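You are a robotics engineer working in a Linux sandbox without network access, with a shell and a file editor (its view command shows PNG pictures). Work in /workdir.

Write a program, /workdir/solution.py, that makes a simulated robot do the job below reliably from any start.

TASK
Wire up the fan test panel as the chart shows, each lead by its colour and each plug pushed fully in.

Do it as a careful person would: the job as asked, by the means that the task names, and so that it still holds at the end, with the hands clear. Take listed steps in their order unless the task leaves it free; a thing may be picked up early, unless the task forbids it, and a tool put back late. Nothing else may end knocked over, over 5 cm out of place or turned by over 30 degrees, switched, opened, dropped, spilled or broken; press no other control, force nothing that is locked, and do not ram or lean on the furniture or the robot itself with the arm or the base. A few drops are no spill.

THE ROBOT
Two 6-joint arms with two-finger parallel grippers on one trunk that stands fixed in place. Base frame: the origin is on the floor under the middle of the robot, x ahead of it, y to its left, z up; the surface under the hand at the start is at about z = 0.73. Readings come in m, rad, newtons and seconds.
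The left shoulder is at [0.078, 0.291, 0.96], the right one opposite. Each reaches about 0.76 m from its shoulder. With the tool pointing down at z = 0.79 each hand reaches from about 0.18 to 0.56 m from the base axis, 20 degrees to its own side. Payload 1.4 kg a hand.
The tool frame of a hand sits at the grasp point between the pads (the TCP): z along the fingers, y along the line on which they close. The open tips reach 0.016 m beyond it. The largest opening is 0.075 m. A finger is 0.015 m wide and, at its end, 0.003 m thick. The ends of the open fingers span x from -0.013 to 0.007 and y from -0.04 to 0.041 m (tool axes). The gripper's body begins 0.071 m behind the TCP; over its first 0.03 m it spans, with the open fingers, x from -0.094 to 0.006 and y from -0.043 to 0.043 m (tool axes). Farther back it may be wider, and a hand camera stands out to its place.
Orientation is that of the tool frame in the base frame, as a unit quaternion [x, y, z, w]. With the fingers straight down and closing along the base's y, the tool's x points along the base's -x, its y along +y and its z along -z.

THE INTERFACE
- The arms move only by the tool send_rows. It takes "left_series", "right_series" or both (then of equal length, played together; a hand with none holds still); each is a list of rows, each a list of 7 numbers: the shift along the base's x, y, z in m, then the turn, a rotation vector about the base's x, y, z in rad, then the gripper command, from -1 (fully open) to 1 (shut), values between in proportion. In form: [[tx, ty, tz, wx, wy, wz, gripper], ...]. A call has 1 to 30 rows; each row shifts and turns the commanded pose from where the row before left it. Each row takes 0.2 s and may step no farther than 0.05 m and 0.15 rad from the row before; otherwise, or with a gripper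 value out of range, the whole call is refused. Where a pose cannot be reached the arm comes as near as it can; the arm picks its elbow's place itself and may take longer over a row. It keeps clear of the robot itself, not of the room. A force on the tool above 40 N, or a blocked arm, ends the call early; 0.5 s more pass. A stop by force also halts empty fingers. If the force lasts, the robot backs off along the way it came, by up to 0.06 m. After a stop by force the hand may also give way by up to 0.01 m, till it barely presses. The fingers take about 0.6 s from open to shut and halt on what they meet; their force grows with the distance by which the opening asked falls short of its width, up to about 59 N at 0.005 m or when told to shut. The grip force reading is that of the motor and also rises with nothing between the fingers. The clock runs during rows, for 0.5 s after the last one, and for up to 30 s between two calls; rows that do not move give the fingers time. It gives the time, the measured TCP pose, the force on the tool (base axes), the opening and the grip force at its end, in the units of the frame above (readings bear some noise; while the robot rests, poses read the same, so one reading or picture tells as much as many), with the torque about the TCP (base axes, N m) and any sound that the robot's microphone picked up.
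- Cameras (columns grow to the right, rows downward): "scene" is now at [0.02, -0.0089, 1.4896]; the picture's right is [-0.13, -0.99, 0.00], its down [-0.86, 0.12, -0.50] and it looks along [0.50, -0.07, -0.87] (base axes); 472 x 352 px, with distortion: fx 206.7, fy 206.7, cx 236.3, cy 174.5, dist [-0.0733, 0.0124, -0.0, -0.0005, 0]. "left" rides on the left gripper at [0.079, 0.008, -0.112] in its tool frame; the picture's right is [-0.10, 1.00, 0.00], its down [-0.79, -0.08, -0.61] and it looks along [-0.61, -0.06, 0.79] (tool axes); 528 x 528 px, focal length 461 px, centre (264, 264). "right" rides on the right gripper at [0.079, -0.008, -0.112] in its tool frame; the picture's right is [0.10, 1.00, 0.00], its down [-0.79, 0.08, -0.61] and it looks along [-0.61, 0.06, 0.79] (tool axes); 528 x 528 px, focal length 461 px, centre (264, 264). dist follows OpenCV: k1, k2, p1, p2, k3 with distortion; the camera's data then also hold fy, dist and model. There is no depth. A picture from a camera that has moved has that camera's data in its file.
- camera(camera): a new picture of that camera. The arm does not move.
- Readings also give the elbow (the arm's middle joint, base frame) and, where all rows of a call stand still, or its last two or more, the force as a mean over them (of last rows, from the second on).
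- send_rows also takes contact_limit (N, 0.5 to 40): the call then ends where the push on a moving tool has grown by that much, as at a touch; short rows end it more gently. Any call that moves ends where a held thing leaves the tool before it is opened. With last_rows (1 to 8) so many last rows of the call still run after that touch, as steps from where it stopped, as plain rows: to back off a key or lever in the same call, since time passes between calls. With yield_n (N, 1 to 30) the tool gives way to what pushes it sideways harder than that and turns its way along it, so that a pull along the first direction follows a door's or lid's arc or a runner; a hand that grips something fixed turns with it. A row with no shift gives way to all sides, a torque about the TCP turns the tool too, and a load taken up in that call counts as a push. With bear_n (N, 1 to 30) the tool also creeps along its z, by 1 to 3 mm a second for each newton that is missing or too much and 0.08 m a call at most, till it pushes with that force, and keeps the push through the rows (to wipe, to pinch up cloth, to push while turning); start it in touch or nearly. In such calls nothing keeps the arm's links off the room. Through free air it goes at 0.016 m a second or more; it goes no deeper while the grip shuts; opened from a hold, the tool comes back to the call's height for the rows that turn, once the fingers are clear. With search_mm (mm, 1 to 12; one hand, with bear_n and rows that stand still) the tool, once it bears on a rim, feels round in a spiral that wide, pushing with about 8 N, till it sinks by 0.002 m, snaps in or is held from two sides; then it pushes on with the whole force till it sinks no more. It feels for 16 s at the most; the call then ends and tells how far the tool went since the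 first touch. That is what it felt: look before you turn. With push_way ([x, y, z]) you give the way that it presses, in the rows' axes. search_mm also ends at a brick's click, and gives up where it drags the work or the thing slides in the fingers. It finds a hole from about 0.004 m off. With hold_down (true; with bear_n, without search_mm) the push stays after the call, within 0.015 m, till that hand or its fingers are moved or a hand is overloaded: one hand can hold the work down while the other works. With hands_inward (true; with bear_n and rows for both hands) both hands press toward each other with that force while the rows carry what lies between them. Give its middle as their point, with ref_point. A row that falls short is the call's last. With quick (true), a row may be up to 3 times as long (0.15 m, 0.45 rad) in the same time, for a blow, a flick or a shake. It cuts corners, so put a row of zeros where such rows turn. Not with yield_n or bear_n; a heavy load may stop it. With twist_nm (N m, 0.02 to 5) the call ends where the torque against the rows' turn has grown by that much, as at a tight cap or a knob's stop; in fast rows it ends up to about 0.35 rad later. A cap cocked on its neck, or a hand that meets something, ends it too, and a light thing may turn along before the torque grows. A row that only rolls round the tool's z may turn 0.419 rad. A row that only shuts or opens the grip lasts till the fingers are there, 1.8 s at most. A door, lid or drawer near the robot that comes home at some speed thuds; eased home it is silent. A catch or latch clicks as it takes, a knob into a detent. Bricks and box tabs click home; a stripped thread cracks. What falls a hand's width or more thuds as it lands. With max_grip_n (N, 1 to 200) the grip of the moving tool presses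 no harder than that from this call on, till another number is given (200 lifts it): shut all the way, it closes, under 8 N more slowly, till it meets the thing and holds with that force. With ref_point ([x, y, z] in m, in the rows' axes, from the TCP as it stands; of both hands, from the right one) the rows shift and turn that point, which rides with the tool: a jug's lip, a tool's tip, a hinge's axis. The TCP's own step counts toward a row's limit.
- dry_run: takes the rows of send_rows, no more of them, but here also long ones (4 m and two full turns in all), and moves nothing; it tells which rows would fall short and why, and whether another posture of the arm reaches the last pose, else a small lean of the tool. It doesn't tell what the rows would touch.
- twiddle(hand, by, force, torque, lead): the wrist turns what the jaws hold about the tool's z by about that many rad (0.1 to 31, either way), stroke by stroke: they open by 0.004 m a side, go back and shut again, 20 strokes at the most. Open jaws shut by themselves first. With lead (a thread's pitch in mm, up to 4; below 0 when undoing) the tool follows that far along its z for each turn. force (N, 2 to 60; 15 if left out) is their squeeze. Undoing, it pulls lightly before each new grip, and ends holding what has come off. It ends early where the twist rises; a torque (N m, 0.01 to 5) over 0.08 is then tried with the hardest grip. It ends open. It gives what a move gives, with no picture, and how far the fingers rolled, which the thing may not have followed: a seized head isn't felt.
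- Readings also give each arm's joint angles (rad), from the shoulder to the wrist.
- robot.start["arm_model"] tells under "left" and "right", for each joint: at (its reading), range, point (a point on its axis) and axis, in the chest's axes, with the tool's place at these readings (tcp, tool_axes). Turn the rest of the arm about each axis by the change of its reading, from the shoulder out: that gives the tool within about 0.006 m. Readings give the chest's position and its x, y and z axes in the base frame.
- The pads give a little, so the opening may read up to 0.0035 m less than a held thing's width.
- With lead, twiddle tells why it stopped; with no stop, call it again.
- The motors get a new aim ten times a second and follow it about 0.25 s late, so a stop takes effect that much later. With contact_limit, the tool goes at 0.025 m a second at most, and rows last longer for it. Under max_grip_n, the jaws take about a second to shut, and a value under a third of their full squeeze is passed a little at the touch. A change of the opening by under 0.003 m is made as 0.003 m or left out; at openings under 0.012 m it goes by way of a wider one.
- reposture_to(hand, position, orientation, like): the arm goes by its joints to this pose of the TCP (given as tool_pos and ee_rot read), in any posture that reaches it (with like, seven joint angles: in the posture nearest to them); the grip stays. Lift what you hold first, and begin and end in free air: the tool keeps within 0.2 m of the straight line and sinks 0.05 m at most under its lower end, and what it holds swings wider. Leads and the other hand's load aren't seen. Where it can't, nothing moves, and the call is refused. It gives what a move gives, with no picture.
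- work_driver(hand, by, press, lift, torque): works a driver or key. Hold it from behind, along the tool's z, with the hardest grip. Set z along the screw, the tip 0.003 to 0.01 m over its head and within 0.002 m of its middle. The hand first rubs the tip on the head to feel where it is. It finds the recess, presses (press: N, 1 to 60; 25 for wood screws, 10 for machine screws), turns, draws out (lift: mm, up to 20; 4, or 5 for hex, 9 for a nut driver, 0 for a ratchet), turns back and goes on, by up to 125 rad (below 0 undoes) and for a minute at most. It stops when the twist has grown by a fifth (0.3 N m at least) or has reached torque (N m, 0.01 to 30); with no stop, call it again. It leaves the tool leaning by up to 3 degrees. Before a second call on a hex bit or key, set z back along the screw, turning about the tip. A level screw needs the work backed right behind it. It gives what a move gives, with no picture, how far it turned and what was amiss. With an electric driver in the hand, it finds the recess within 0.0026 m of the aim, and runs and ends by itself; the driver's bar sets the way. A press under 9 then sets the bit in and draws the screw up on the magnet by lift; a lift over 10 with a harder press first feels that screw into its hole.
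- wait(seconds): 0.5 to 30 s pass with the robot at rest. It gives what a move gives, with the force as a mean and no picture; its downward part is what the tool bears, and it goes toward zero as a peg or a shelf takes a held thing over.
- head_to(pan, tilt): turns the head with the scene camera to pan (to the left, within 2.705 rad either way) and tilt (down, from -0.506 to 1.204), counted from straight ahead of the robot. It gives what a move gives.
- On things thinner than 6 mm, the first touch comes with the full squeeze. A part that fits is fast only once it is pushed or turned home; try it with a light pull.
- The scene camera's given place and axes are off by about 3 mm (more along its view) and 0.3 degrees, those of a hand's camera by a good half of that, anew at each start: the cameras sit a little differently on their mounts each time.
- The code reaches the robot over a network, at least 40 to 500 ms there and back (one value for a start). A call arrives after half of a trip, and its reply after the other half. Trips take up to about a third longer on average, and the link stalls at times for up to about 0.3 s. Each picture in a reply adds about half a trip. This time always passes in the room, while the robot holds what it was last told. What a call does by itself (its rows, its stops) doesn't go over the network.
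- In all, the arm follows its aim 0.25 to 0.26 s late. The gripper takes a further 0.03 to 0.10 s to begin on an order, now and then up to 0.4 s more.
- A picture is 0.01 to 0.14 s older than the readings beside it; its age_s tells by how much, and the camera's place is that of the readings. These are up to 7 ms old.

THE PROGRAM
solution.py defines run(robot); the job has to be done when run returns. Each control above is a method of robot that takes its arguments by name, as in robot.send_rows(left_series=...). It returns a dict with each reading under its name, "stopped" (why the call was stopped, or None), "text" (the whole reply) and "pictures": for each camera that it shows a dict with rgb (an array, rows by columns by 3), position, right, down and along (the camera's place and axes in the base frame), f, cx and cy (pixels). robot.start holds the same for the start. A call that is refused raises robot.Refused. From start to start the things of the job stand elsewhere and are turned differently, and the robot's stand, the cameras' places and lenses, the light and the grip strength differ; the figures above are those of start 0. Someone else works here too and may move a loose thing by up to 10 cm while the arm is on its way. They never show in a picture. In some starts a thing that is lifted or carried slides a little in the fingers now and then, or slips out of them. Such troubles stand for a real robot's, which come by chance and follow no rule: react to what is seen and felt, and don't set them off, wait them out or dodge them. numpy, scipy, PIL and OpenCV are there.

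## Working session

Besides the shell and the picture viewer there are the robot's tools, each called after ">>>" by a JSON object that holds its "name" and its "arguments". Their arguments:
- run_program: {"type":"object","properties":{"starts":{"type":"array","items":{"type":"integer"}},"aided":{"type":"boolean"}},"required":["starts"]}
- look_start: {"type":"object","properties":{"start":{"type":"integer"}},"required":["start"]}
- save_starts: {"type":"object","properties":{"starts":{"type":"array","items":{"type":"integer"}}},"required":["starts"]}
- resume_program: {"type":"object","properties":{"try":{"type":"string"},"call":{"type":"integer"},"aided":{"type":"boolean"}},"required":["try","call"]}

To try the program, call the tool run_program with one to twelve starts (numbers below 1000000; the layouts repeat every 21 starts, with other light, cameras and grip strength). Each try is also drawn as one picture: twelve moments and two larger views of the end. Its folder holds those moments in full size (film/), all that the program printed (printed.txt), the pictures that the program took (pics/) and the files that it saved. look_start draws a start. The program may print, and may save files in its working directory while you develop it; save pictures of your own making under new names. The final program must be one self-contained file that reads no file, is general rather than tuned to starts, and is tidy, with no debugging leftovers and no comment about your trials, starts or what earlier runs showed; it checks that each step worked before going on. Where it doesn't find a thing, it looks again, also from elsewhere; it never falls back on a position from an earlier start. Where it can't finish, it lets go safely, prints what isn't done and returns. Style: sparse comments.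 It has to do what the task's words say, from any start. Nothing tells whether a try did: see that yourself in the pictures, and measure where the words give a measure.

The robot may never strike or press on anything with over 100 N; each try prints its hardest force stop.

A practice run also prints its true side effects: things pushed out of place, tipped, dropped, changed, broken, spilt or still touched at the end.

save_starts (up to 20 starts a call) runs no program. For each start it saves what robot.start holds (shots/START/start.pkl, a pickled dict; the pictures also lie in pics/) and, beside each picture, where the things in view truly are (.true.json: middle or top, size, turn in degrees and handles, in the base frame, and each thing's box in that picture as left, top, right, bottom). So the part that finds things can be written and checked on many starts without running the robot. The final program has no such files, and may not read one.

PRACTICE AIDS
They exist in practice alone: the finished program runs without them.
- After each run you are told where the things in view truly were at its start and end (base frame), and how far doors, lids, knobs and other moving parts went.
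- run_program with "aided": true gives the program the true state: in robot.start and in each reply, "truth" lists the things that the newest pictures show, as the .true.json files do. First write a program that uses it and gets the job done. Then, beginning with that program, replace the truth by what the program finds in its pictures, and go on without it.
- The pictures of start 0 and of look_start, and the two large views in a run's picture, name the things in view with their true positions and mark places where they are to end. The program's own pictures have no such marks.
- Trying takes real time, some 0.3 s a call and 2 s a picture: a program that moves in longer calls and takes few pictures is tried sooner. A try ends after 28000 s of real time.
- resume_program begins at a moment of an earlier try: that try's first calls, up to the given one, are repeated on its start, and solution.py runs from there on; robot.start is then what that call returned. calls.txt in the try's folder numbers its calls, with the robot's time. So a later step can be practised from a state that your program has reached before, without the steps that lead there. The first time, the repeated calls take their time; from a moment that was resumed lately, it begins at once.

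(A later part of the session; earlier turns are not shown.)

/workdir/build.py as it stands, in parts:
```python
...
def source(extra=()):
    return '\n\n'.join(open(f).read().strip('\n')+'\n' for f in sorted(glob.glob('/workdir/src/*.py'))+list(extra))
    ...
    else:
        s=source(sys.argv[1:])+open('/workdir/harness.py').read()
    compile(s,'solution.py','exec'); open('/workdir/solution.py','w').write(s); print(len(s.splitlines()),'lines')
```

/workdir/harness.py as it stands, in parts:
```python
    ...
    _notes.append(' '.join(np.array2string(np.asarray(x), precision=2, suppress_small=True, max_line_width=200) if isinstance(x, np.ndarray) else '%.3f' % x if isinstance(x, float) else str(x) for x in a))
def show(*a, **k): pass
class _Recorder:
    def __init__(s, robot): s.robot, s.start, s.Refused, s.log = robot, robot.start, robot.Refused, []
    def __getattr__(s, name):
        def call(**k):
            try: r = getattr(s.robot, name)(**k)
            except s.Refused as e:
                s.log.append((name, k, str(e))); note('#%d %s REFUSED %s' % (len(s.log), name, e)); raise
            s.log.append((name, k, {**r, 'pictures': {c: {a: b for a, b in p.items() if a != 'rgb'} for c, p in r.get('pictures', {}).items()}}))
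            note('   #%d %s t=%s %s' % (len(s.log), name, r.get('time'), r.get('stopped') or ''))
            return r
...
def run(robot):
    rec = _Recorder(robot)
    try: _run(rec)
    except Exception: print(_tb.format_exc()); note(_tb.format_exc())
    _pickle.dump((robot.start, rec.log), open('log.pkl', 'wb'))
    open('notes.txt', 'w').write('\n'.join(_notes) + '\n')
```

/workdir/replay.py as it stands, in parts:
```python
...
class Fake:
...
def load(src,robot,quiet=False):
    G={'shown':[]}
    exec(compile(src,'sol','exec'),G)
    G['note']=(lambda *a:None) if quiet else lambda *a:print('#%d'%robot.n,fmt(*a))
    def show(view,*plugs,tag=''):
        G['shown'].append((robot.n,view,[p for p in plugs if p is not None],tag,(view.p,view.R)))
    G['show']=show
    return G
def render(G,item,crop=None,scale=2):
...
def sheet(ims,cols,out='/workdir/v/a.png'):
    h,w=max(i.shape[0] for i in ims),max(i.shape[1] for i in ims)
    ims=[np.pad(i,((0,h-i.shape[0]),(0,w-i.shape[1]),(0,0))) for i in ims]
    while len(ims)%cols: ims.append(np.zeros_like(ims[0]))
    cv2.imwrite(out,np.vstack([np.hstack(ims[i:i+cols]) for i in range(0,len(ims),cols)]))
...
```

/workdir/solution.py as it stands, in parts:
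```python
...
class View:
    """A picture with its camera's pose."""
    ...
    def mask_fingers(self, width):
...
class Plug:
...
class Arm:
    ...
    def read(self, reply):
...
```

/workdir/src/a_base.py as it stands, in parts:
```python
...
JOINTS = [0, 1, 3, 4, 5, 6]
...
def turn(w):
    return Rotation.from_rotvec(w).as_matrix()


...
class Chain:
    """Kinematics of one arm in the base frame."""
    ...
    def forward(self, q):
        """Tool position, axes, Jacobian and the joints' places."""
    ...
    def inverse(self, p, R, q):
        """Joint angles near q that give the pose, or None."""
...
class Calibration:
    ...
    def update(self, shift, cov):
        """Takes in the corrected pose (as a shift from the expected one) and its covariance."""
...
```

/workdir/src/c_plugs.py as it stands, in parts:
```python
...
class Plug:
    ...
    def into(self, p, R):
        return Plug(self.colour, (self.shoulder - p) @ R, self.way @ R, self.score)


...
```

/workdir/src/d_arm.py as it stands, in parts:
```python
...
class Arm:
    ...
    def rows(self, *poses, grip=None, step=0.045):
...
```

```bash
cd /workdir && cat > g22.py <<'EOF'
from replay import *
import re
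G=load(build.source(),None,quiet=True); globals().update(G)
for s in (0,2,3,5):
    st,log=pickle.load(open(f'runs/008_start{s}/log.pkl','rb'))
    ch={sd:Chain(st['arm_model'][sd],np.array(st['chest position'])) for sd in ('left','right')}
    prev=st
    for i,(n,k,r) in enumerate(log):
        if n!='send_rows' or isinstance(r,str): continue
        m=re.search(r'(left|right) hand out of reach.*?\(row (\d+): ([^;]*); short by ([\d.]+)',r['text'])
        if m and 'joint 4' not in m[3]:
            sd=m[1]; rows=np.array(k[sd+'_series']); p=np.array(prev[sd+'_tool_pos'])+rows[:int(m[2]),:3].sum(0)
            R=Rotation.from_quat(prev[sd+'_ee_rot']).as_matrix()
            for row in rows[:int(m[2])]: R=turn(row[3:6])@R
            q=ch[sd].inverse(p,R,np.array(prev[sd+'_joint angles'])[JOINTS])
            print(s,i+1,sd,m[3][:20],m[4],'from',np.array(prev[sd+'_tool_pos']),'at',p,'to',np.array(r[sd+'_tool_pos']),'q',q,'wrist',None if q is None else ch[sd].forward(q)[3][[3,4]].ravel())
        prev=r
EOF
python3 g22.py | cut -c1-260; grep -n -B12 -A3 '#477 ' runs/008_start3/notes.txt | cut -c1-200
```

```text
0 234 right the arm would meet t 0.011 from [ 0.26 -0.46  1.03] at [ 0.2  -0.32  0.91] to [ 0.21 -0.33  0.91] q [-0.09 -0.35  2.4   1.04  1.58 -0.07] wrist [ 0.23 -0.32  1.15  0.28 -0.32  1.08]
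0 237 left the arm would meet t 0.006 from [0.25 0.46 1.02] at [0.19 0.32 0.9 ] to [0.2  0.32 0.91] q [-0.06 -0.31  2.39  1.08  1.6  -0.06] wrist [0.24 0.31 1.14 0.28 0.31 1.07]
0 243 right the arm would meet t 0.022 from [ 0.18 -0.36  0.9 ] at [ 0.21 -0.33  0.9 ] to [ 0.19 -0.35  0.89] q [-0.17 -0.28  2.39  0.99  1.57 -0.14] wrist [ 0.25 -0.33  1.14  0.29 -0.34  1.07]
2 133 left the arm would meet t 0.008 from [ 0.51 -0.03  0.83] at [0.23 0.3  0.86] to [0.25 0.29 0.87] q [ 0.   -0.23  2.5   0.73  1.56  0.05] wrist [0.25 0.3  1.1  0.3  0.3  1.04]
2 162 left the arm is stretched 0.041 from [0.29 0.43 1.02] at [ 0.52 -0.16  0.81] to [ 0.5  -0.12  0.82] q None wrist None
2 184 left the arm would meet t 0.012 from [0.3  0.42 1.07] at [0.21 0.32 0.92] to [0.22 0.32 0.93] q [-0.12 -0.48  2.4   1.02  1.55 -0.04] wrist [0.21 0.32 1.17 0.26 0.32 1.1 ]
2 197 left the arm would meet t 0.008 from [0.3  0.42 1.06] at [0.21 0.32 0.92] to [0.22 0.32 0.93] q [-0.11 -0.48  2.4   1.02  1.55 -0.03] wrist [0.21 0.32 1.17 0.26 0.32 1.1 ]
2 230 left the arm would meet t 0.009 from [0.3  0.43 1.07] at [0.21 0.32 0.92] to [0.22 0.33 0.93] q [-0.13 -0.48  2.39  1.02  1.55 -0.06] wrist [0.21 0.32 1.17 0.26 0.33 1.1 ]
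2 242 left the arm would meet t 0.01 from [0.3  0.43 1.07] at [0.21 0.32 0.93] to [0.22 0.32 0.93] q [-0.12 -0.5   2.39  1.03  1.56 -0.05] wrist [0.2  0.32 1.17 0.26 0.32 1.11]
2 258 left the arm would meet t 0.004 from [0.3  0.43 1.07] at [0.22 0.32 0.92] to [0.22 0.33 0.93] q [-0.15 -0.46  2.4   1.    1.53 -0.08] wrist [0.21 0.32 1.16 0.26 0.33 1.1 ]
2 307 right the arm would meet t 0.032 from [ 0.25 -0.47  1.02] at [ 0.19 -0.29  0.88] to [ 0.2  -0.32  0.91] q [ 0.06 -0.27  2.45  1.01  1.56 -0.03] wrist [ 0.24 -0.29  1.12  0.28 -0.29  1.05]
3 286 right the arm would meet t 0.011 from [ 0.25 -0.47  1.03] at [ 0.18 -0.33  0.9 ] to [ 0.18 -0.34  0.91] q [-0.2  -0.43  2.46  1.08  1.57 -0.22] wrist [ 0.21 -0.33  1.15  0.25 -0.34  1.07]
3 381 left the arm can't take t 0.013 from [ 0.39 -0.1   0.74] at [ 0.41 -0.11  0.75] to [ 0.4  -0.11  0.75] q None wrist None
3 382 left the arm can't take t 0.007 from [ 0.4  -0.11  0.75] at [ 0.38 -0.12  0.76] to [ 0.4  -0.11  0.74] q None wrist None
3 390 left the arm can't take t 0.009 from [ 0.38 -0.09  0.74] at [ 0.39 -0.12  0.75] to [ 0.37 -0.09  0.74] q None wrist None
3 391 left the arm can't take t 0.007 from [ 0.37 -0.09  0.74] at [ 0.36 -0.11  0.76] to [ 0.37 -0.1   0.74] q None wrist None
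5 247 left the arm would meet t 0.008 from [0.38 0.7  0.87] at [0.16 0.45 0.87] to [0.17 0.46 0.87] q [-0.86 -0.08  2.34  0.93  1.51 -0.76] wrist [0.21 0.47 1.12 0.23 0.5  1.04]
1371-yellow [-194.    290.     10.      0.94] [-84.   394.    30.     0.75] [-304.    420.     90.      0.34] [-282.    314.    -70.      0.28]
1372-orange [ -66.   -328.      0.      0.87] [ -84.   -192.     30.      0.87] [-188.    282.     10.      0.56] [ -82.   -160.     90.      0.21]
1373-   #475 send_rows t=565.6 
1374-      left at [-253.88  287.34   28.3 ] lag [ -60.07 -274.75 -180.5   463.53  -12.41  -67.  ] F [-3.5 -2.4  2.2] w 74.900 
1375-   #476 camera t=None 
1376-left look None at [-253.57  285.05   27.83]
1377-  candidate [-188.03  291.37    9.63] 6.543 0.988
1378-  candidate [-199.92  287.65    7.27] -158.611 0.310
1379-  candidate [-262.74  292.35    6.03] -70.355 0.257
1380-  candidate [-253.84  305.81    3.04] -43.560 0.229
1381-  candidate [-291.78  355.42    5.87] 120.862 0.213
1382-PLAN yellow 2 [-173.15  293.08    8.76] 6.543
1383:   #477 send_rows t=567.5 stopped in row 5 (left hand): the force on the tool passed its limit at 46 N (the readings are from after the stop); the commanded pose is now the measured one
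1384-      left at [-251.62  281.73   19.56] lag [0. 0. 0. 0. 0. 0.] F [-1.5  0.5  2. ] w 25.900 
1385-SETBACK yellow stopped in row 5 (left hand): the force on the tool passed its limit at 46 N (the readings are from after the stop); the commanded pose is now the measured one
1386-   #478 send_rows t=568.5 
```

```bash
cd /workdir && python3 - <<'EOF'
s=open('harness.py').read()
s=s.replace("def show(*a, **k): pass\n","""_shown, _count = [], [0]
def show(view, *plugs, tag=''):
    _shown.append(dict(n=_count[0], id=view.id, p=view.p, R=view.R, tool=view.tool, width=getattr(view, 'width', None), reg=view.registered, tag=tag,
                       plugs=[(p.colour, p.shoulder, p.way, p.score) for p in plugs if p is not None]))
_init, _mask = View.__init__, View.mask_fingers
def _tagged(self, picture, *a):
    _init(self, picture, *a); self.id = picture.get('id')
def _masked(self, width):
    _mask(self, width); self.width = width
View.__init__, View.mask_fingers = _tagged, _masked
""")
s=s.replace("            s.log.append((name, k, {**r,","            _count[0] = len(s.log) + 1\n            for c, p in r.get('pictures', {}).items(): p['id'] = (_count[0], c)\n            s.log.append((name, k, {**r,")
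s=s.replace("    open('notes.txt'","    _pickle.dump(_shown, open('shown.pkl', 'wb'))\n    open('notes.txt'")
open('harness.py','w').write(s)
EOF
cat > reshow.py <<'EOF'
from replay import *
d=os.path.abspath(sys.argv[1]); rb=Fake(d)
src=open(d+'/solution.py').read().split('import pickle as _pickle')[0]+open('/workdir/harness.py').read()
G={}; exec(src,G); os.makedirs('/tmp/rs'+d,exist_ok=True); os.chdir('/tmp/rs'+d)
try: G['run'](rb)
except End: pass
pickle.dump(G['_shown'],open(d+'/shown.pkl','wb'))
EOF
cat > look.py <<'EOF'
from replay import *
G=load(build.source(),None,quiet=True); globals().update({k:v for k,v in G.items() if k not in('run','shown')})
class Run:
    def __init__(s,name):
        s.d='/workdir/runs/'+name; s.rb=Fake(s.d); s.shown=pickle.load(open(s.d+'/shown.pkl','rb'))
    def view(s,e):
        n,c=e['id']; pic=dict(s.rb.log[n-1][2]['pictures'][c]); pic['rgb']=cv2.imread(pic['file'])[...,::-1]
        v=View(pic,e['p'],e['R']); v.tool=e['tool']; v.registered=e['reg']
        if e['width'] is not None: v.mask_fingers(e['width'])
        return v
    def plugs(s,e): return [Plug(*p) for p in e['plugs']]
    def truth(s,e): return s.rb.log[e['id'][0]-1][2].get('truth')
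    def at(s,n): return [e for e in s.shown if e['id'][0]==n][-1]
    def pics(s,lo=0,hi=10**9,tag=None):
        last={}
        for e in s.shown:
            if lo<=e['id'][0]<=hi and (tag is None or any(e['tag'].startswith(t) for t in tag.split(','))): last[e['id']]=e
        return list(last.values())
    def draw(s,e,crop=None,scale=1,plugs=None,v=None):
        v=v or s.view(e)
        if v.dist is not None: crop,scale=(70,135,400,285),max(2,scale)
        return render(G,(e['id'][0],v,s.plugs(e) if plugs is None else plugs,s.d.split('start')[-1]+' '+e['tag'],(v.p,v.R)),crop or (0,130,528,528),scale)
if __name__=='__main__':
    r=Run(sys.argv[1]); es=r.pics(int(sys.argv[2]),int(sys.argv[3]),sys.argv[4] if len(sys.argv)>4 else None)
    ims=[r.draw(e) for e in es[:16]]; ims=[cv2.resize(i,(528,int(528*i.shape[0]/i.shape[1]))) for i in ims]; sheet(ims,4 if len(ims)>9 else 3); print(len(es))
EOF
(for s in 0 2 3; do OMP_NUM_THREADS=1 python3 reshow.py runs/008_start$s; done) > /tmp/a.txt 2>&1 & (for s in 4 5 10; do OMP_NUM_THREADS=1 python3 reshow.py runs/008_start$s; done) > /tmp/b.txt 2>&1; wait; cat /tmp/a.txt /tmp/b.txt; ls -la runs/008*/shown.pkl; grep -n -E 'PLAN|RESULT|SETBACK' -A1 runs/008_start4/notes.txt | grep -E 'PLAN|#' | head -60 | cut -c1-60 | paste - - 
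```

```text
Not done: N, 1, 2, COM, LOW, MID, AUX, RUN, A, B
Not done: N, 1, 2, MID, AUX, A, B
Not done: N, 1, COM, AUX, RUN, A, B
Not done: LOW, B
Not done: N, IN, 2, COM, LOW, MID, RUN, B
Not done: RUN, B
-rw-r--r-- 1 agent agent 45263 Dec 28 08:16 runs/008_start0/shown.pkl
-rw-r--r-- 1 agent agent 73539 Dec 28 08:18 runs/008_start10/shown.pkl
-rw-r--r-- 1 agent agent 91430 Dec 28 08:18 runs/008_start2/shown.pkl
-rw-r--r-- 1 agent agent 88478 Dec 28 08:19 runs/008_start3/shown.pkl
-rw-r--r-- 1 agent agent 78483 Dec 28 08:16 runs/008_start4/shown.pkl
-rw-r--r-- 1 agent agent 72456 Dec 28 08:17 runs/008_start5/shown.pkl
37:PLAN red L [-75.1  251.89   4.98] -32.212	38-   #16 send_rows t=22.7 
98-   #38 send_rows t=48.0 	107:PLAN red IN [-107.43  191.32    5.57] -31.522
108-   #40 send_rows t=50.9 	160-   #59 camera t=None 
167:PLAN green HIGH [-74.88  73.95   6.62] -13.045	168-   #62 send_rows t=76.2 
232-   #85 send_rows t=102.9 	238:PLAN green 3 [-58.36 146.97   5.41] 39.352
239-   #87 send_rows t=106.1 	294-   #107 camera t=None 
305:PLAN white LOW [-103.82  -94.34    6.65] 4.988	306-   #111 send_rows t=136.8 
422-   #150 send_rows t=186.2 	432:PLAN white 1 [ -75.85 -165.54    6.32] -25.113
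433-   #153 send_rows t=192.5 	680-   #236 send_rows t=263.5 
694:PLAN white 1 [-103.09  162.75    7.03] 66.339	695-   #241 send_rows t=272.3 
762-   #264 camera t=None 	774:PLAN black RUN [-63.65   8.1    4.84] -22.173
775-   #268 send_rows t=305.7 	852-   #295 send_rows t=345.0 
858:PLAN black B [-210.27  -65.29    6.73] 108.506	859-   #297 send_rows t=349.7 
864-   #299 send_rows t=351.1 	890:PLAN black B [-51.21 -85.2    4.97] 25.911
891-   #307 send_rows t=367.6 	904-   #312 send_rows t=371.5 
917:PLAN black B [-42.84 -92.41   5.11] 23.299	918-   #316 send_rows t=378.1 
931-   #321 send_rows t=382.4 	944:PLAN black B [-42.29 -92.73   5.17] 23.402
945-   #325 send_rows t=389.0 	958-   #330 send_rows t=393.4 
970:PLAN blue COM [ -79.89 -228.55    5.95] -32.275	971-   #335 send_rows t=399.9 
1017-   #352 send_rows t=422.1 	1023:PLAN blue N [-119.88 -287.74    5.4 ] -58.279
1024-   #354 send_rows t=424.7 	1081-   #375 camera t=None 
1093:PLAN orange AUX [-111.07 -343.51    5.6 ] -15.310	1094-   #379 send_rows t=460.6 
1149-   #399 send_rows t=484.3 	1155:PLAN orange A [-132.86 -415.73    6.27] -55.350
1156-   #401 send_rows t=487.8 	1237-   #430 camera t=None 
1247:PLAN yellow 2 [-153.37  328.2     7.59] -19.993	1248-   #434 send_rows t=525.2 
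1352-   #471 send_rows t=576.1 	1359:PLAN yellow MID [-139.24  405.8     6.2 ] 57.488
1360-   #473 send_rows t=579.7 	1415-   #493 camera t=None 
```

```bash
cd /workdir && python3 look.py 008_start4 108 155; sed -n 305,422p runs/008_start4/notes.txt | grep -v '^   #' | cut -c1-170
```

```text
11
PLAN white LOW [-103.82  -94.34    6.65] 4.988
      right at [-137.72  -99.12   37.14] lag [-6.56  7.33 -9.8  16.48 -5.34 -7.06] F [-3.4 -2.8  2.7] w 26.300 
right look [ 0.32  1.26 -0.95 -0.31  0.11  0.22] at [-137.19  -99.13   35.94]
hover 0.520 [ 5.74  0.52 -2.8 ] 0.434
      right at [-128.11  -97.23   18.76] lag [ 1.49 17.74 -3.79 10.38 -8.26  0.41] F [-0.1 -0.3  6.2] w 26.200 
down [ 1.82 -0.39  1.76]
right look [-0.49  0.09 -0.64 -0.11  0.05  0.05] at [-128.98  -97.64   18.1 ]
      right at [-128.42  -96.97   18.15] lag [ 0.81 17.36 -3.15 10.47 -8.51 -1.53] F [-0.8  0.1  3.1] w 11.900 
      right at [-127.95  -97.9    81.96] lag [  1.16 -16.19 -19.17  27.24  -2.03   0.77] F [-0.3 -0.3 -3.1] w 11.900 
right look [-0.16 -0.33 -0.82 -0.16 -0.05  0.05] at [-128.44  -98.87   81.27]
wide fit None None
held None [-17.39   0.    29.49] [-0.81  0.    0.59] tip [-83.4  -94.84  67.08]
      right at [-56.06 -40.79  49.38] lag [ -3.7   18.47 -29.65   0.7   -9.82  -5.15] F [-1.7  0.7  0. ] w 11.900 
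right look [-0.12 -2.22 -1.48 -0.2   0.09  0.02] at [-56.44 -43.34  48.08]
wide fit 0.426 0.161
held 0.426 [-14.63  -1.62  38.38] [-0.59  0.03  0.81] tip [ -9.1  -45.23  20.72]
steer [ -9.1  -10.23 -21.28] error [ 3.2  16.74]
      right at [-53.31 -40.69  62.8 ] lag [ -1.36 -18.6  -29.5   -6.4  -14.38  -3.1 ] F [ 3.4  3.4 -2.5] w 11.900 
steer [-5.64 -6.97 -6.02] error [2.64 3.02]
      right at [-52.34 -40.8   67.18] lag [ -0.19 -16.47 -29.52  -9.35 -24.63  -1.1 ] F [ 1.8  1.4 -3.1] w 11.900 
steer [-4.55 -6.99 -1.43] error [ 3.5  -1.03]
      right at [-54.16 -39.23  66.58] lag [ -0.84  10.78 -27.8  -14.7  -23.95  -1.22] F [ 0.  -1.1 -0.6] w 11.900 
steer [-6.66 -4.9  -2.56] error [-0.21 -0.98]
      right at [-45.55 -41.36  69.24] lag [  8.37   9.48 -25.04   9.3  -38.08  -1.09] F [-5.6 -5.   0.3] w 11.900 
right look [ 0.61 -2.14 -0.48 -0.14 -0.09 -0.04] at [-44.98 -43.99  69.45]
wide fit 0.579 0.429
held 0.579 [-20.25   0.56  61.55] [-0.35  0.05  0.93] tip [ 20.23 -42.72  25.26]
steer [ 20.23  -7.72 -16.74] error [ 7.72 16.74]
      right at [-42.79 -42.85  77.98] lag [ 11.17 -24.78 -26.67   7.95 -52.26  -1.14] F [ 3.   1.4 -4.7] w 11.900 
steer [22.83 -6.1  -7.57] error [6.1  7.57]
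      right at [-44.73 -43.81  83.65] lag [ 13.95 -26.2  -25.22 -13.59 -60.75   1.92] F [-1.   0.1 -3.5] w 11.900 
steer [20.41 -6.54 -2.61] error [6.54 2.61]
      right at [-45.56 -42.69  85.92] lag [ 17.61 -26.37 -28.25 -14.92 -67.08   5.83] F [ 6.9  5.2 -4.1] w 11.900 
steer [19.16 -4.13 -0.85] error [4.13 0.85]
      right at [-46.06 -54.27  84.36] lag [0. 0. 0. 0. 0. 0.] F [-1.7 -2.1 -0.4] w 11.900 
test [7, 12] gain 1.696 tip [ 17.86 -17.69  -3.67]
      right at [-37.86 -55.18  87.33] lag [  5.98  -1.38   3.36  25.56 -14.3   -1.89] F [-6.8 -3.3 -1.4] w 11.900 
      right at [-55.87 -32.69  52.25] lag [ 4.66 -2.43 10.79 24.97 -4.99 18.45] F [-3.1 -2.9  2.4] w 11.900 
right look [ 1.01 -1.78 -1.2  -0.51  0.19  0.12] at [-54.95 -34.88  50.85]
wide fit None None
held None [-9.2   0.7  44.93] [-0.35  0.05  0.93] tip [  4.19 -36.05  42.66]
steer [ 4.19 -1.05  0.66] error [5.24 6.44]
      right at [-54.42 -33.09  51.95] lag [  4.77 -31.55  10.6   30.86 -21.67  18.43] F [-1.7 -1.8 -1.3] w 11.900 
steer [4.74 1.04 1.83] error [3.71 6.31]
      right at [-53.43 -31.9   53.22] lag [  7.57 -49.41  10.76  31.94 -24.98  18.42] F [ 1.3  0.  -4.3] w 11.900 
steer [5.72 2.74 3.01] error [2.95 6.87]
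      right at [-50.14 -33.54  59.68] lag [ 15.72 -55.58  11.46  20.22 -30.21  20.42] F [ 1.6  1.3 -4.2] w 11.900 
steer [9.02 1.04 9.54] error [7.78 6.1 ]
      right at [-45.18 -36.27  64.75] lag [ 24.65 -50.66  12.75  31.94 -34.4   21.49] F [-0.6 -1.3 -3.6] w 11.900 
right look [ 1.12 -2.51 -0.74 -0.31 -0.1  -0.2 ] at [-44.59 -38.97  63.91]
wide fit 0.245 0.273
held 0.273 [-9.2   0.7  44.93] [-0.35  0.05  0.93] tip [ 14.69 -40.23  56.78]
steer [14.69 -5.23 14.78] error [  5.23 -14.78]
      right at [-47.55 -34.07  49.78] lag [ 24.34   1.06  11.26  52.09 -30.85  27.38] F [-3.6 -4.4  5.7] w 11.900 
steer [11.56  1.9  -0.72] error [-1.9   0.72]
      right at [-47.   -36.59  50.26] lag [ 22.7  -10.07  11.51  52.24  -2.56  27.43] F [-0.1 -1.3  1.3] w 11.900 
steer [12.16 -1.49  0.09] error [ 1.49 -0.09]
      right at [-47.15 -36.34  49.96] lag [ 23.38 -10.26  11.31  52.15  -8.84  27.36] F [-4.  -4.   3.5] w 11.900 
steer [12.   -1.12 -0.28] error [1.12 0.28]
      right at [-36.   -42.16  60.17] lag [ 38.97 -11.21  18.82  94.32 -40.56  23.28] F [-8.3 -2.9 -1.8] w 11.900 
test [7, 12] gain 11.418 tip [23.42 -9.33 12.59]
      right at [-35.77 -41.9   54.25] lag [ 10.5  -17.63   1.61  68.61 -40.55  34.8 ] F [-3.4 -3.  -1.2] w 11.900 
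seat 21 tip [ 23.49 -10.16   5.6 ] 
      right at [-36.01 -41.66  53.47] lag [ 11.61 -20.94   2.05  66.36 -37.3   34.78] F [-4.  -2.5  1.2] w 11.900 
seat 24 tip [23.24 -9.76  4.65] 
      right at [-36.3  -42.97  52.85] lag [0. 0. 0. 0. 0. 0.] F [-4.3 -2.5  1.4] w 11.900 
seat 27 tip [ 22.87 -11.54   3.56] 
      right at [-37.52 -40.87  51.49] lag [ 10.56 -18.47   6.02  38.39 -33.7   -1.13] F [-0.1 -0.9 -3.5] w 11.900 
seat 30 tip [21.59 -9.39  1.77] 
      right at [-38.35 -40.29  49.77] lag [ 11.09 -19.16   8.24  28.04 -25.39   1.83] F [-0.2 -1.3 -1.8] w 11.900 
seat 34 tip [20.72 -8.38 -0.49] 
      right at [-39.13 -39.51  48.09] lag [ 14.86 -19.32  11.39  14.51 -16.13  -1.27] F [ 1.3  0.9 -0.6] w 11.900 
seat 34 tip [19.86 -7.25 -2.8 ] 
      right at [-37.9  -39.38  50.21] lag [ 5.88  2.08  4.86 14.22 -5.14 -0.25] F [-3.4 -1.5  1.5] w 23.900 
      right at [-57.94 -47.24  86.92] lag [  7.07 -32.16   7.97   3.54  -3.97  -9.87] F [ 2.8  2.  -3.3] w 24.000 
right look [-0.62  2.27  0.02  0.14 -0.14  0.28] at [-59.   -45.05  86.83]
seated LOW None
RESULT LOW False None
```

View /workdir/v/a.png

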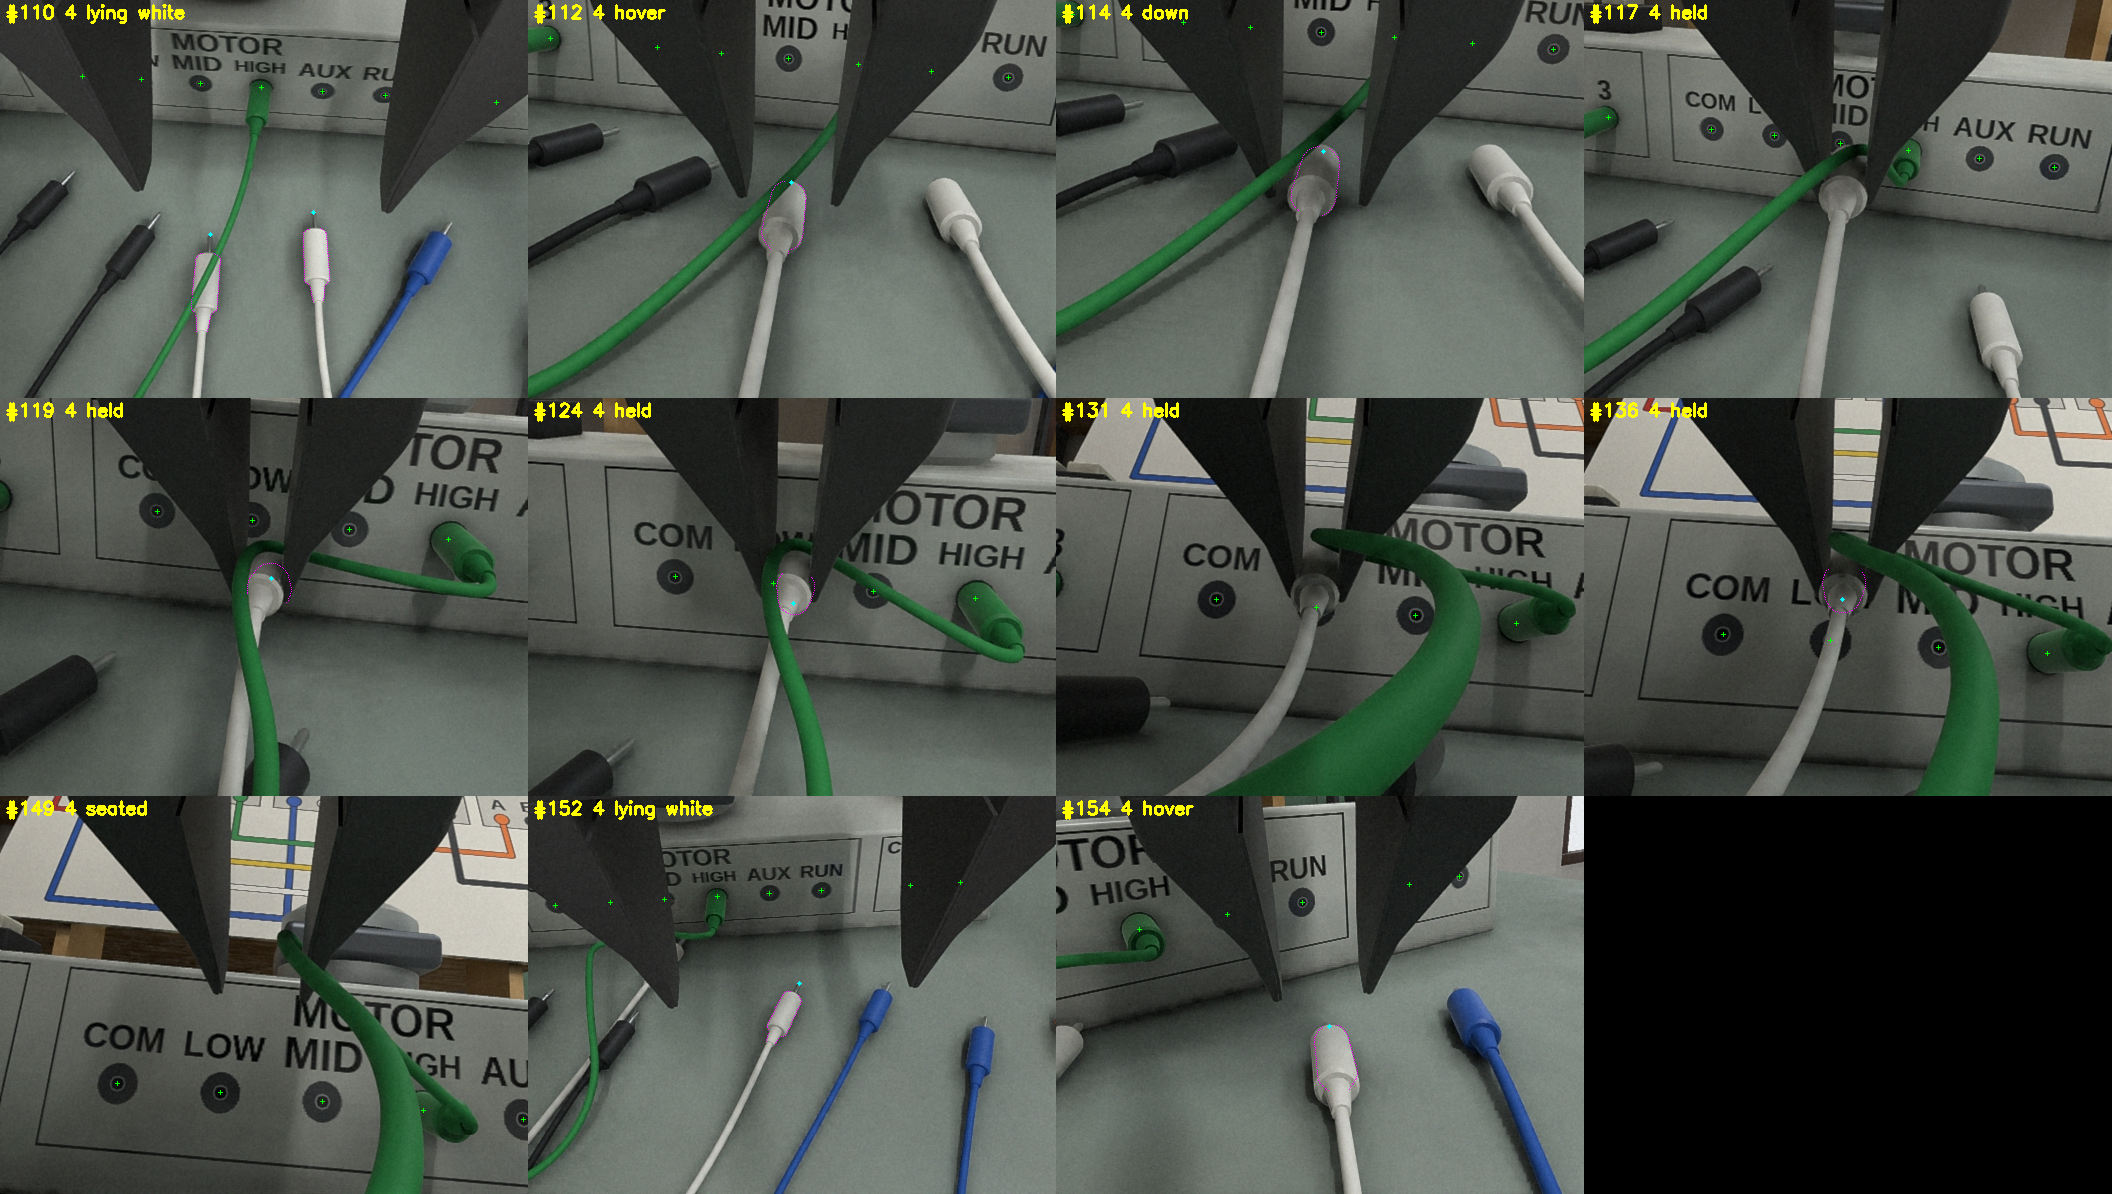

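```bash
cd /workdir && cat > g23.py <<'EOF'
from look import *
ims=[]
for s in (0,2,3,4,5,10):
    r=Run(f'008_start{s}')
    es=r.pics(tag=sys.argv[1])
    ims+=[r.draw(e) for e in es[:int(sys.argv[2])]]
print(len(ims)); sheet(ims[:20],4)
EOF
python3 g23.py 'lying black' 4
```

```text
20
```

View /workdir/v/a.png

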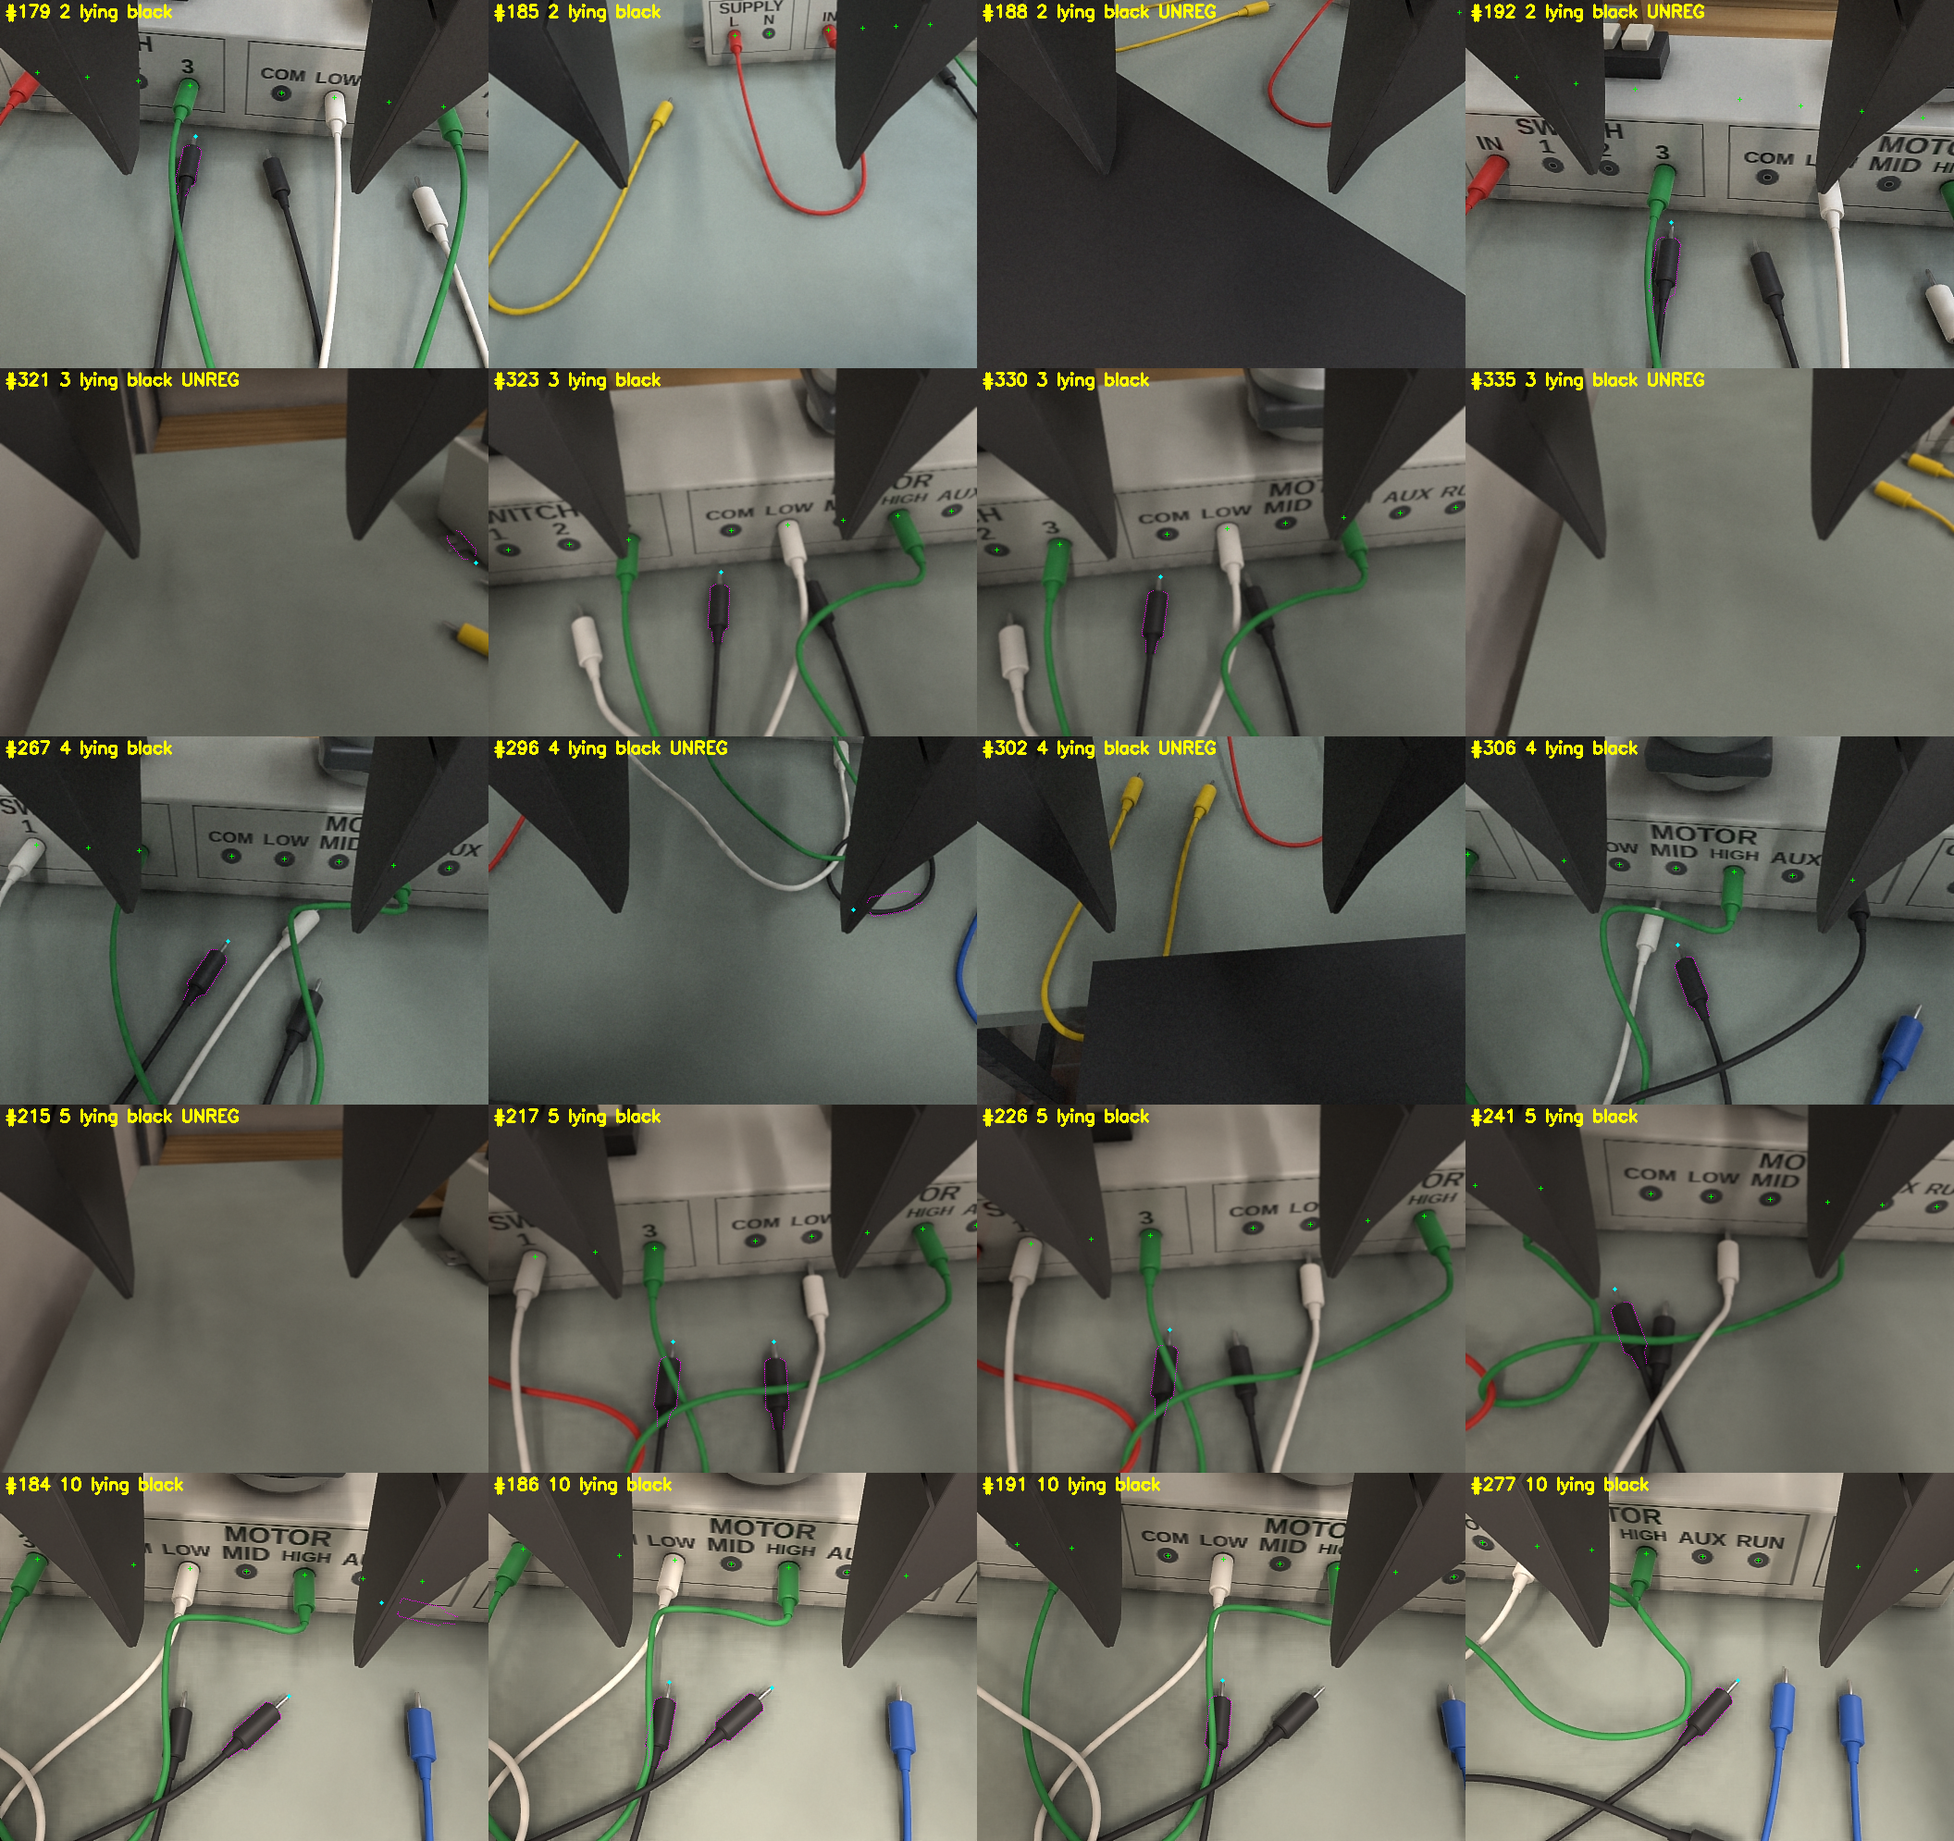

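```bash
cd /workdir && cat > g24.py <<'EOF'
from look import *
ims=[]
for s in (0,2,3,4,5,10):
    r=Run(f'008_start{s}')
    col=None; cnt=0; seq=[]
    for e in r.shown:
        if e['tag'].startswith('lying'): col=e['tag'].split()[1]
        if e['tag']=='hover':
            cnt=0
            if seq: print(s,seq[0],*seq[1:])
            seq=[]
        if e['tag']=='held':
            cnt+=1
            if not seq: seq=[col]
            if e['plugs']:
                pl=r.plugs(e)[0].into(*e['tool']); seq.append(fmt(e['n'],(pl.shoulder*1000).round(1),round(np.degrees(np.arcsin(pl.way[2])),1),round(pl.score,2)))
            else: seq.append('None')
            seq=seq[:4]
            if col in('white','black') and cnt<=2: ims.append(r.draw(e,(200,230,340,370),2,plugs=[]))
print(len(ims)); sheet(ims[:35],7)
EOF
python3 g24.py | cut -c1-200
```

```text
0 red 22 [-20.9   0.3  27.7] 34.700 1.000 24 [-20.9   0.   27.3] 34.300 1.000 27 [-20.9   0.   27.2] 33.900 0.950
0 red 49 [-15.2   0.3  24.9] 36.500 1.000 51 [-15.3   0.1  24.6] 36.000 1.000 53 [-15.3   0.1  24.6] 36.000 1.000
0 green 77 [-12.4   0.2  24.7] 36.200 0.970
0 green 90 [-19.2   0.1  28.2] 39.100 0.840 92 [-19.3  -0.3  28.3] 39.400 0.860 97 [-19.3   0.1  28.1] 39.000 0.860
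0 green 119 [-12.6   0.1  23.7] 36.600 0.970 121 [-12.9   0.1  23.4] 35.900 0.970 125 [-12.9   0.1  23.5] 35.900 0.960
0 white 142 [-8.5 -0.6 27.4] 40.000 0.390 144 [-7.7 -0.4 26.4] 40.000 0.560 149 [-4.9  0.2 38.2] 56.600 0.890
0 white 182 [-9.3 -0.1 28.7] 35.400 0.860 184 [-9.5  0.1 29.2] 35.300 0.560 189 [-37.8  -2.   74.6] 21.300 0.580
2 red 22 [-20.5   0.2  27.4] 34.400 1.000 24 [-20.6   0.2  27.3] 34.300 0.950 26 [-20.6   0.2  27.4] 34.300 1.000
2 red 41 [-19.1   0.3  26.7] 34.600 0.950 43 [-19.2   0.2  26.4] 33.800 0.850 45 [-19.2   0.1  26.4] 33.900 0.850
2 green 62 [-20.3  -0.4  27.7] 33.700 0.900 64 [-20.5  -0.7  27.8] 33.400 1.000 67 [-20.2  -0.2  27.6] 33.200 0.900
2 green 86 [-20.2   0.3  27.8] 34.200 0.850 88 [-20.2   0.1  27.6] 33.400 0.850 92 [-20.3   0.1  27.5] 33.300 0.850
2 white 115 [-11.    0.2  24.3] 37.200 0.650 117 [-10.9   0.1  24. ] 36.200 0.780 122 [-10.9   0.1  24. ] 36.200 0.740
2 black 212 [-20.2   0.1  28.4] 32.400 0.900 214 [-20.2  -0.1  28.3] 32.200 0.620 None
2 blue 275 [-21.6  -0.3  28.5] 34.100 0.950 277 [-21.6  -0.1  28.3] 33.800 0.950 280 [-21.5  -0.1  28.2] 33.700 0.850
2 blue 299 [-18.2  -0.3  25.9] 34.200 0.950
3 red 22 [-18.6   0.   26.3] 34.900 0.900 24 [-17.7   0.1  24.4] 34.400 0.900 28 [-17.7   0.   24.4] 34.500 0.900
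3 red 85 [-14.5   0.   24.4] 36.100 0.920 87 [-14.5  -0.1  24.4] 36.000 1.000 92 [-14.5  -0.1  24.3] 35.900 1.000
3 green 124 [-13.7  -0.   24.1] 36.600 1.000 126 [-13.8   0.1  23.6] 35.200 0.960 131 [-13.9  -0.   23.7] 35.400 0.920
3 green 146 [-18.    0.1  28. ] 35.000 1.000 148 [-18.2  -0.   27.6] 34.200 1.000 153 [-18.1  -0.   27.6] 34.300 0.950
3 white 172 [-14.2   0.1  24.8] 36.400 0.620 174 [-14.2   0.1  24.8] 36.300 0.680 177 [-14.2   0.1  24.7] 36.500 0.540
3 white 210 [-15.9  -0.4  17.6] 13.500 0.500 212 [ 0.9 -1.7 23. ] 47.500 0.790 217 [ 0.5 -1.9 22.9] 46.800 0.850
3 white 298 [-10.1  -0.2  44.2] 60.700 0.590 None None
3 yellow 487 [-16.4  -0.   26. ] 36.600 0.960 489 [-16.6  -0.1  25.7] 35.100 1.000 494 [-16.6  -0.1  25.6] 35.100 1.000
4 red 22 [-21.5   0.   27.7] 34.200 0.900 24 [-21.4  -0.2  27.9] 34.000 0.860 27 [-21.6  -0.   27.9] 34.400 1.000
4 red 46 [-15.9  -0.   25.1] 35.400 1.000 48 [-16.   -0.1  24.9] 35.300 1.000 52 [-15.9  -0.   24.8] 35.000 1.000
4 green 68 [-14.5  -0.   26.7] 35.100 0.970 70 [-14.5  -0.1  26.3] 34.400 1.000 75 [-14.5  -0.   26.4] 34.500 0.970
4 green 93 [-15.1  -0.   26.4] 34.800 0.960 95 [-15.1  -0.1  26.4] 34.800 1.000 100 [-15.1  -0.1  26.3] 34.700 1.000
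4 white None 119 [-14.6  -1.6  38.4] 53.800 0.430 124 [-20.2   0.6  61.6] 69.200 0.580
4 white 163 [-7.1 -1.5 28.8] 35.000 0.400 165 [ 4.9 -0.7 19.4] 50.400 0.770 170 [ 5.1 -0.5 18.9] 50.200 0.830
4 white 247 [-15.6  -0.6  29.5] 38.400 0.410 249 [-15.1  -0.1  29. ] 35.200 0.720 254 [-15.   -0.   28.9] 35.200 0.700
4 black 274 [-16.4  -0.1  28.4] 35.900 0.930 276 [-16.5  -0.4  28.1] 35.000 0.590 280 [-16.9  -0.7  27.6] 33.800 0.600
4 blue 341 [-14.5  -0.   23.9] 36.100 0.920 343 [-14.6   0.   23.8] 35.800 1.000 345 [-14.6   0.   23.8] 35.700 1.000
4 blue 361 [-14.6   0.1  26.1] 36.300 1.000 363 [-14.6  -0.   25.9] 35.800 0.920 368 [-14.6  -0.   25.9] 35.600 0.920
4 orange 385 [-12.9   0.1  26.5] 35.700 0.970 387 [-12.9   0.1  26. ] 35.100 0.940 392 [-12.9   0.2  26. ] 34.900 0.940
4 orange 407 [-18.5   0.1  27.6] 34.400 0.900 409 [-18.6  -0.   27.5] 33.700 1.000 414 [-18.6   0.   27.5] 33.900 0.950
4 yellow 440 [-11.    0.1  23.5] 37.100 0.910 442 [-11.    0.2  23.5] 37.100 0.970 447 [-11.    0.1  23.5] 37.000 1.000
5 red 22 [-21.9  -0.2  28.7] 35.100 1.000 24 [-22.1   0.1  28.5] 34.700 0.950 29 [-22.1  -0.3  28.2] 34.100 1.000
5 red 47 [-22.   -0.4  28.7] 34.600 0.950 49 [-22.2  -0.3  28.6] 33.800 0.850 54 [-22.1  -0.3  28.5] 33.700 1.000
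5 green 74 [-14.9  -0.1  27.7] 35.600 0.970 76 [-15.1  -0.2  27.3] 34.700 0.930 79 [-15.2  -0.2  27.4] 34.600 0.970
5 green 97 [-10.    0.   29.1] 36.200 0.930 99 [-10.5  -0.2  29.4] 35.600 0.980 104 [-10.7   0.1  29.4] 34.900 0.950
5 white 123 [-16.6  -0.1  27.9] 42.900 0.460 None None
5 white None 194 [ 7.2 -0.4 20.8] 50.200 0.750 199 [ 7.2 -0.3 20.3] 49.400 0.880
5 black 233 [-7.3 -0.5 29. ] 36.800 0.490 235 [-8.2  0.2 28.9] 34.700 0.630
5 orange 321 [-18.8  -0.4  25.9] 35.300 1.000 323 [-18.7  -0.2  25.6] 35.000 1.000 328 [-18.8  -0.2  25.6] 35.200 0.950
5 orange 350 [-14.9  -0.1  25. ] 35.600 0.880 352 [-14.9  -0.1  24.7] 35.200 0.960 356 [-14.9  -0.2  24.8] 35.100 0.880
10 red 22 [-20.6  -0.1  28.1] 33.200 0.800 24 [-20.6   0.2  28.2] 33.200 0.900 29 [-20.7   0.   28.1] 33.100 0.800
10 red 47 [-15.2   0.2  24.6] 35.800 1.000 49 [-15.4   0.1  24.5] 35.700 0.960 54 [-15.4   0.   24.5] 35.600 0.960
10 green 81 [-10.   -0.   24.6] 35.100 0.890 83 [-10.   -0.2  24.3] 34.900 0.920 88 [-10.   -0.1  24.3] 34.800 0.920
10 green 106 [-14.1  -0.   24.7] 35.100 0.930 108 [-14.   -0.1  24.3] 34.600 0.930 111 [-14.1  -0.1  24.4] 34.500 0.930
10 white 128 [-17.   -0.5  25.8] 35.400 0.540 None None
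10 white 163 [-15.1   0.1  25. ] 36.100 0.620 None None
10 black 198 [-17.5   0.2  25.4] 33.800 0.520 200 [-24.8  -1.4  50.5] 47.700 0.550 205 [-24.1  -1.6  50.8] 49.100 0.620
10 blue 307 [-18.   -0.2  26.4] 34.700 1.000 309 [-17.9   0.   26.2] 34.600 0.950 314 [-17.9   0.   26.2] 34.600 1.000
10 blue 333 [-17.    0.   26.5] 35.200 0.960 335 [-17.1  -0.1  26.3] 34.800 1.000 340 [-17.2  -0.1  26.2] 34.700 1.000
10 orange 359 [-18.1  -0.1  26.1] 36.800 1.000 361 [-18.2  -0.1  26. ] 37.300 1.000 366 [-18.2  -0.1  26. ] 36.600 1.000
10 orange 392 [-14.3  -0.2  25.3] 36.500 1.000 394 [-14.3  -0.1  25.2] 36.400 1.000 398 [-14.4  -0.2  25.1] 36.200 1.000
10 yellow 419 [-12.5   0.4  23.1] 38.100 0.880 421 [-12.6   0.2  22.9] 38.000 0.930 425 [-12.6   0.2  22.8] 37.800 0.930
34
```

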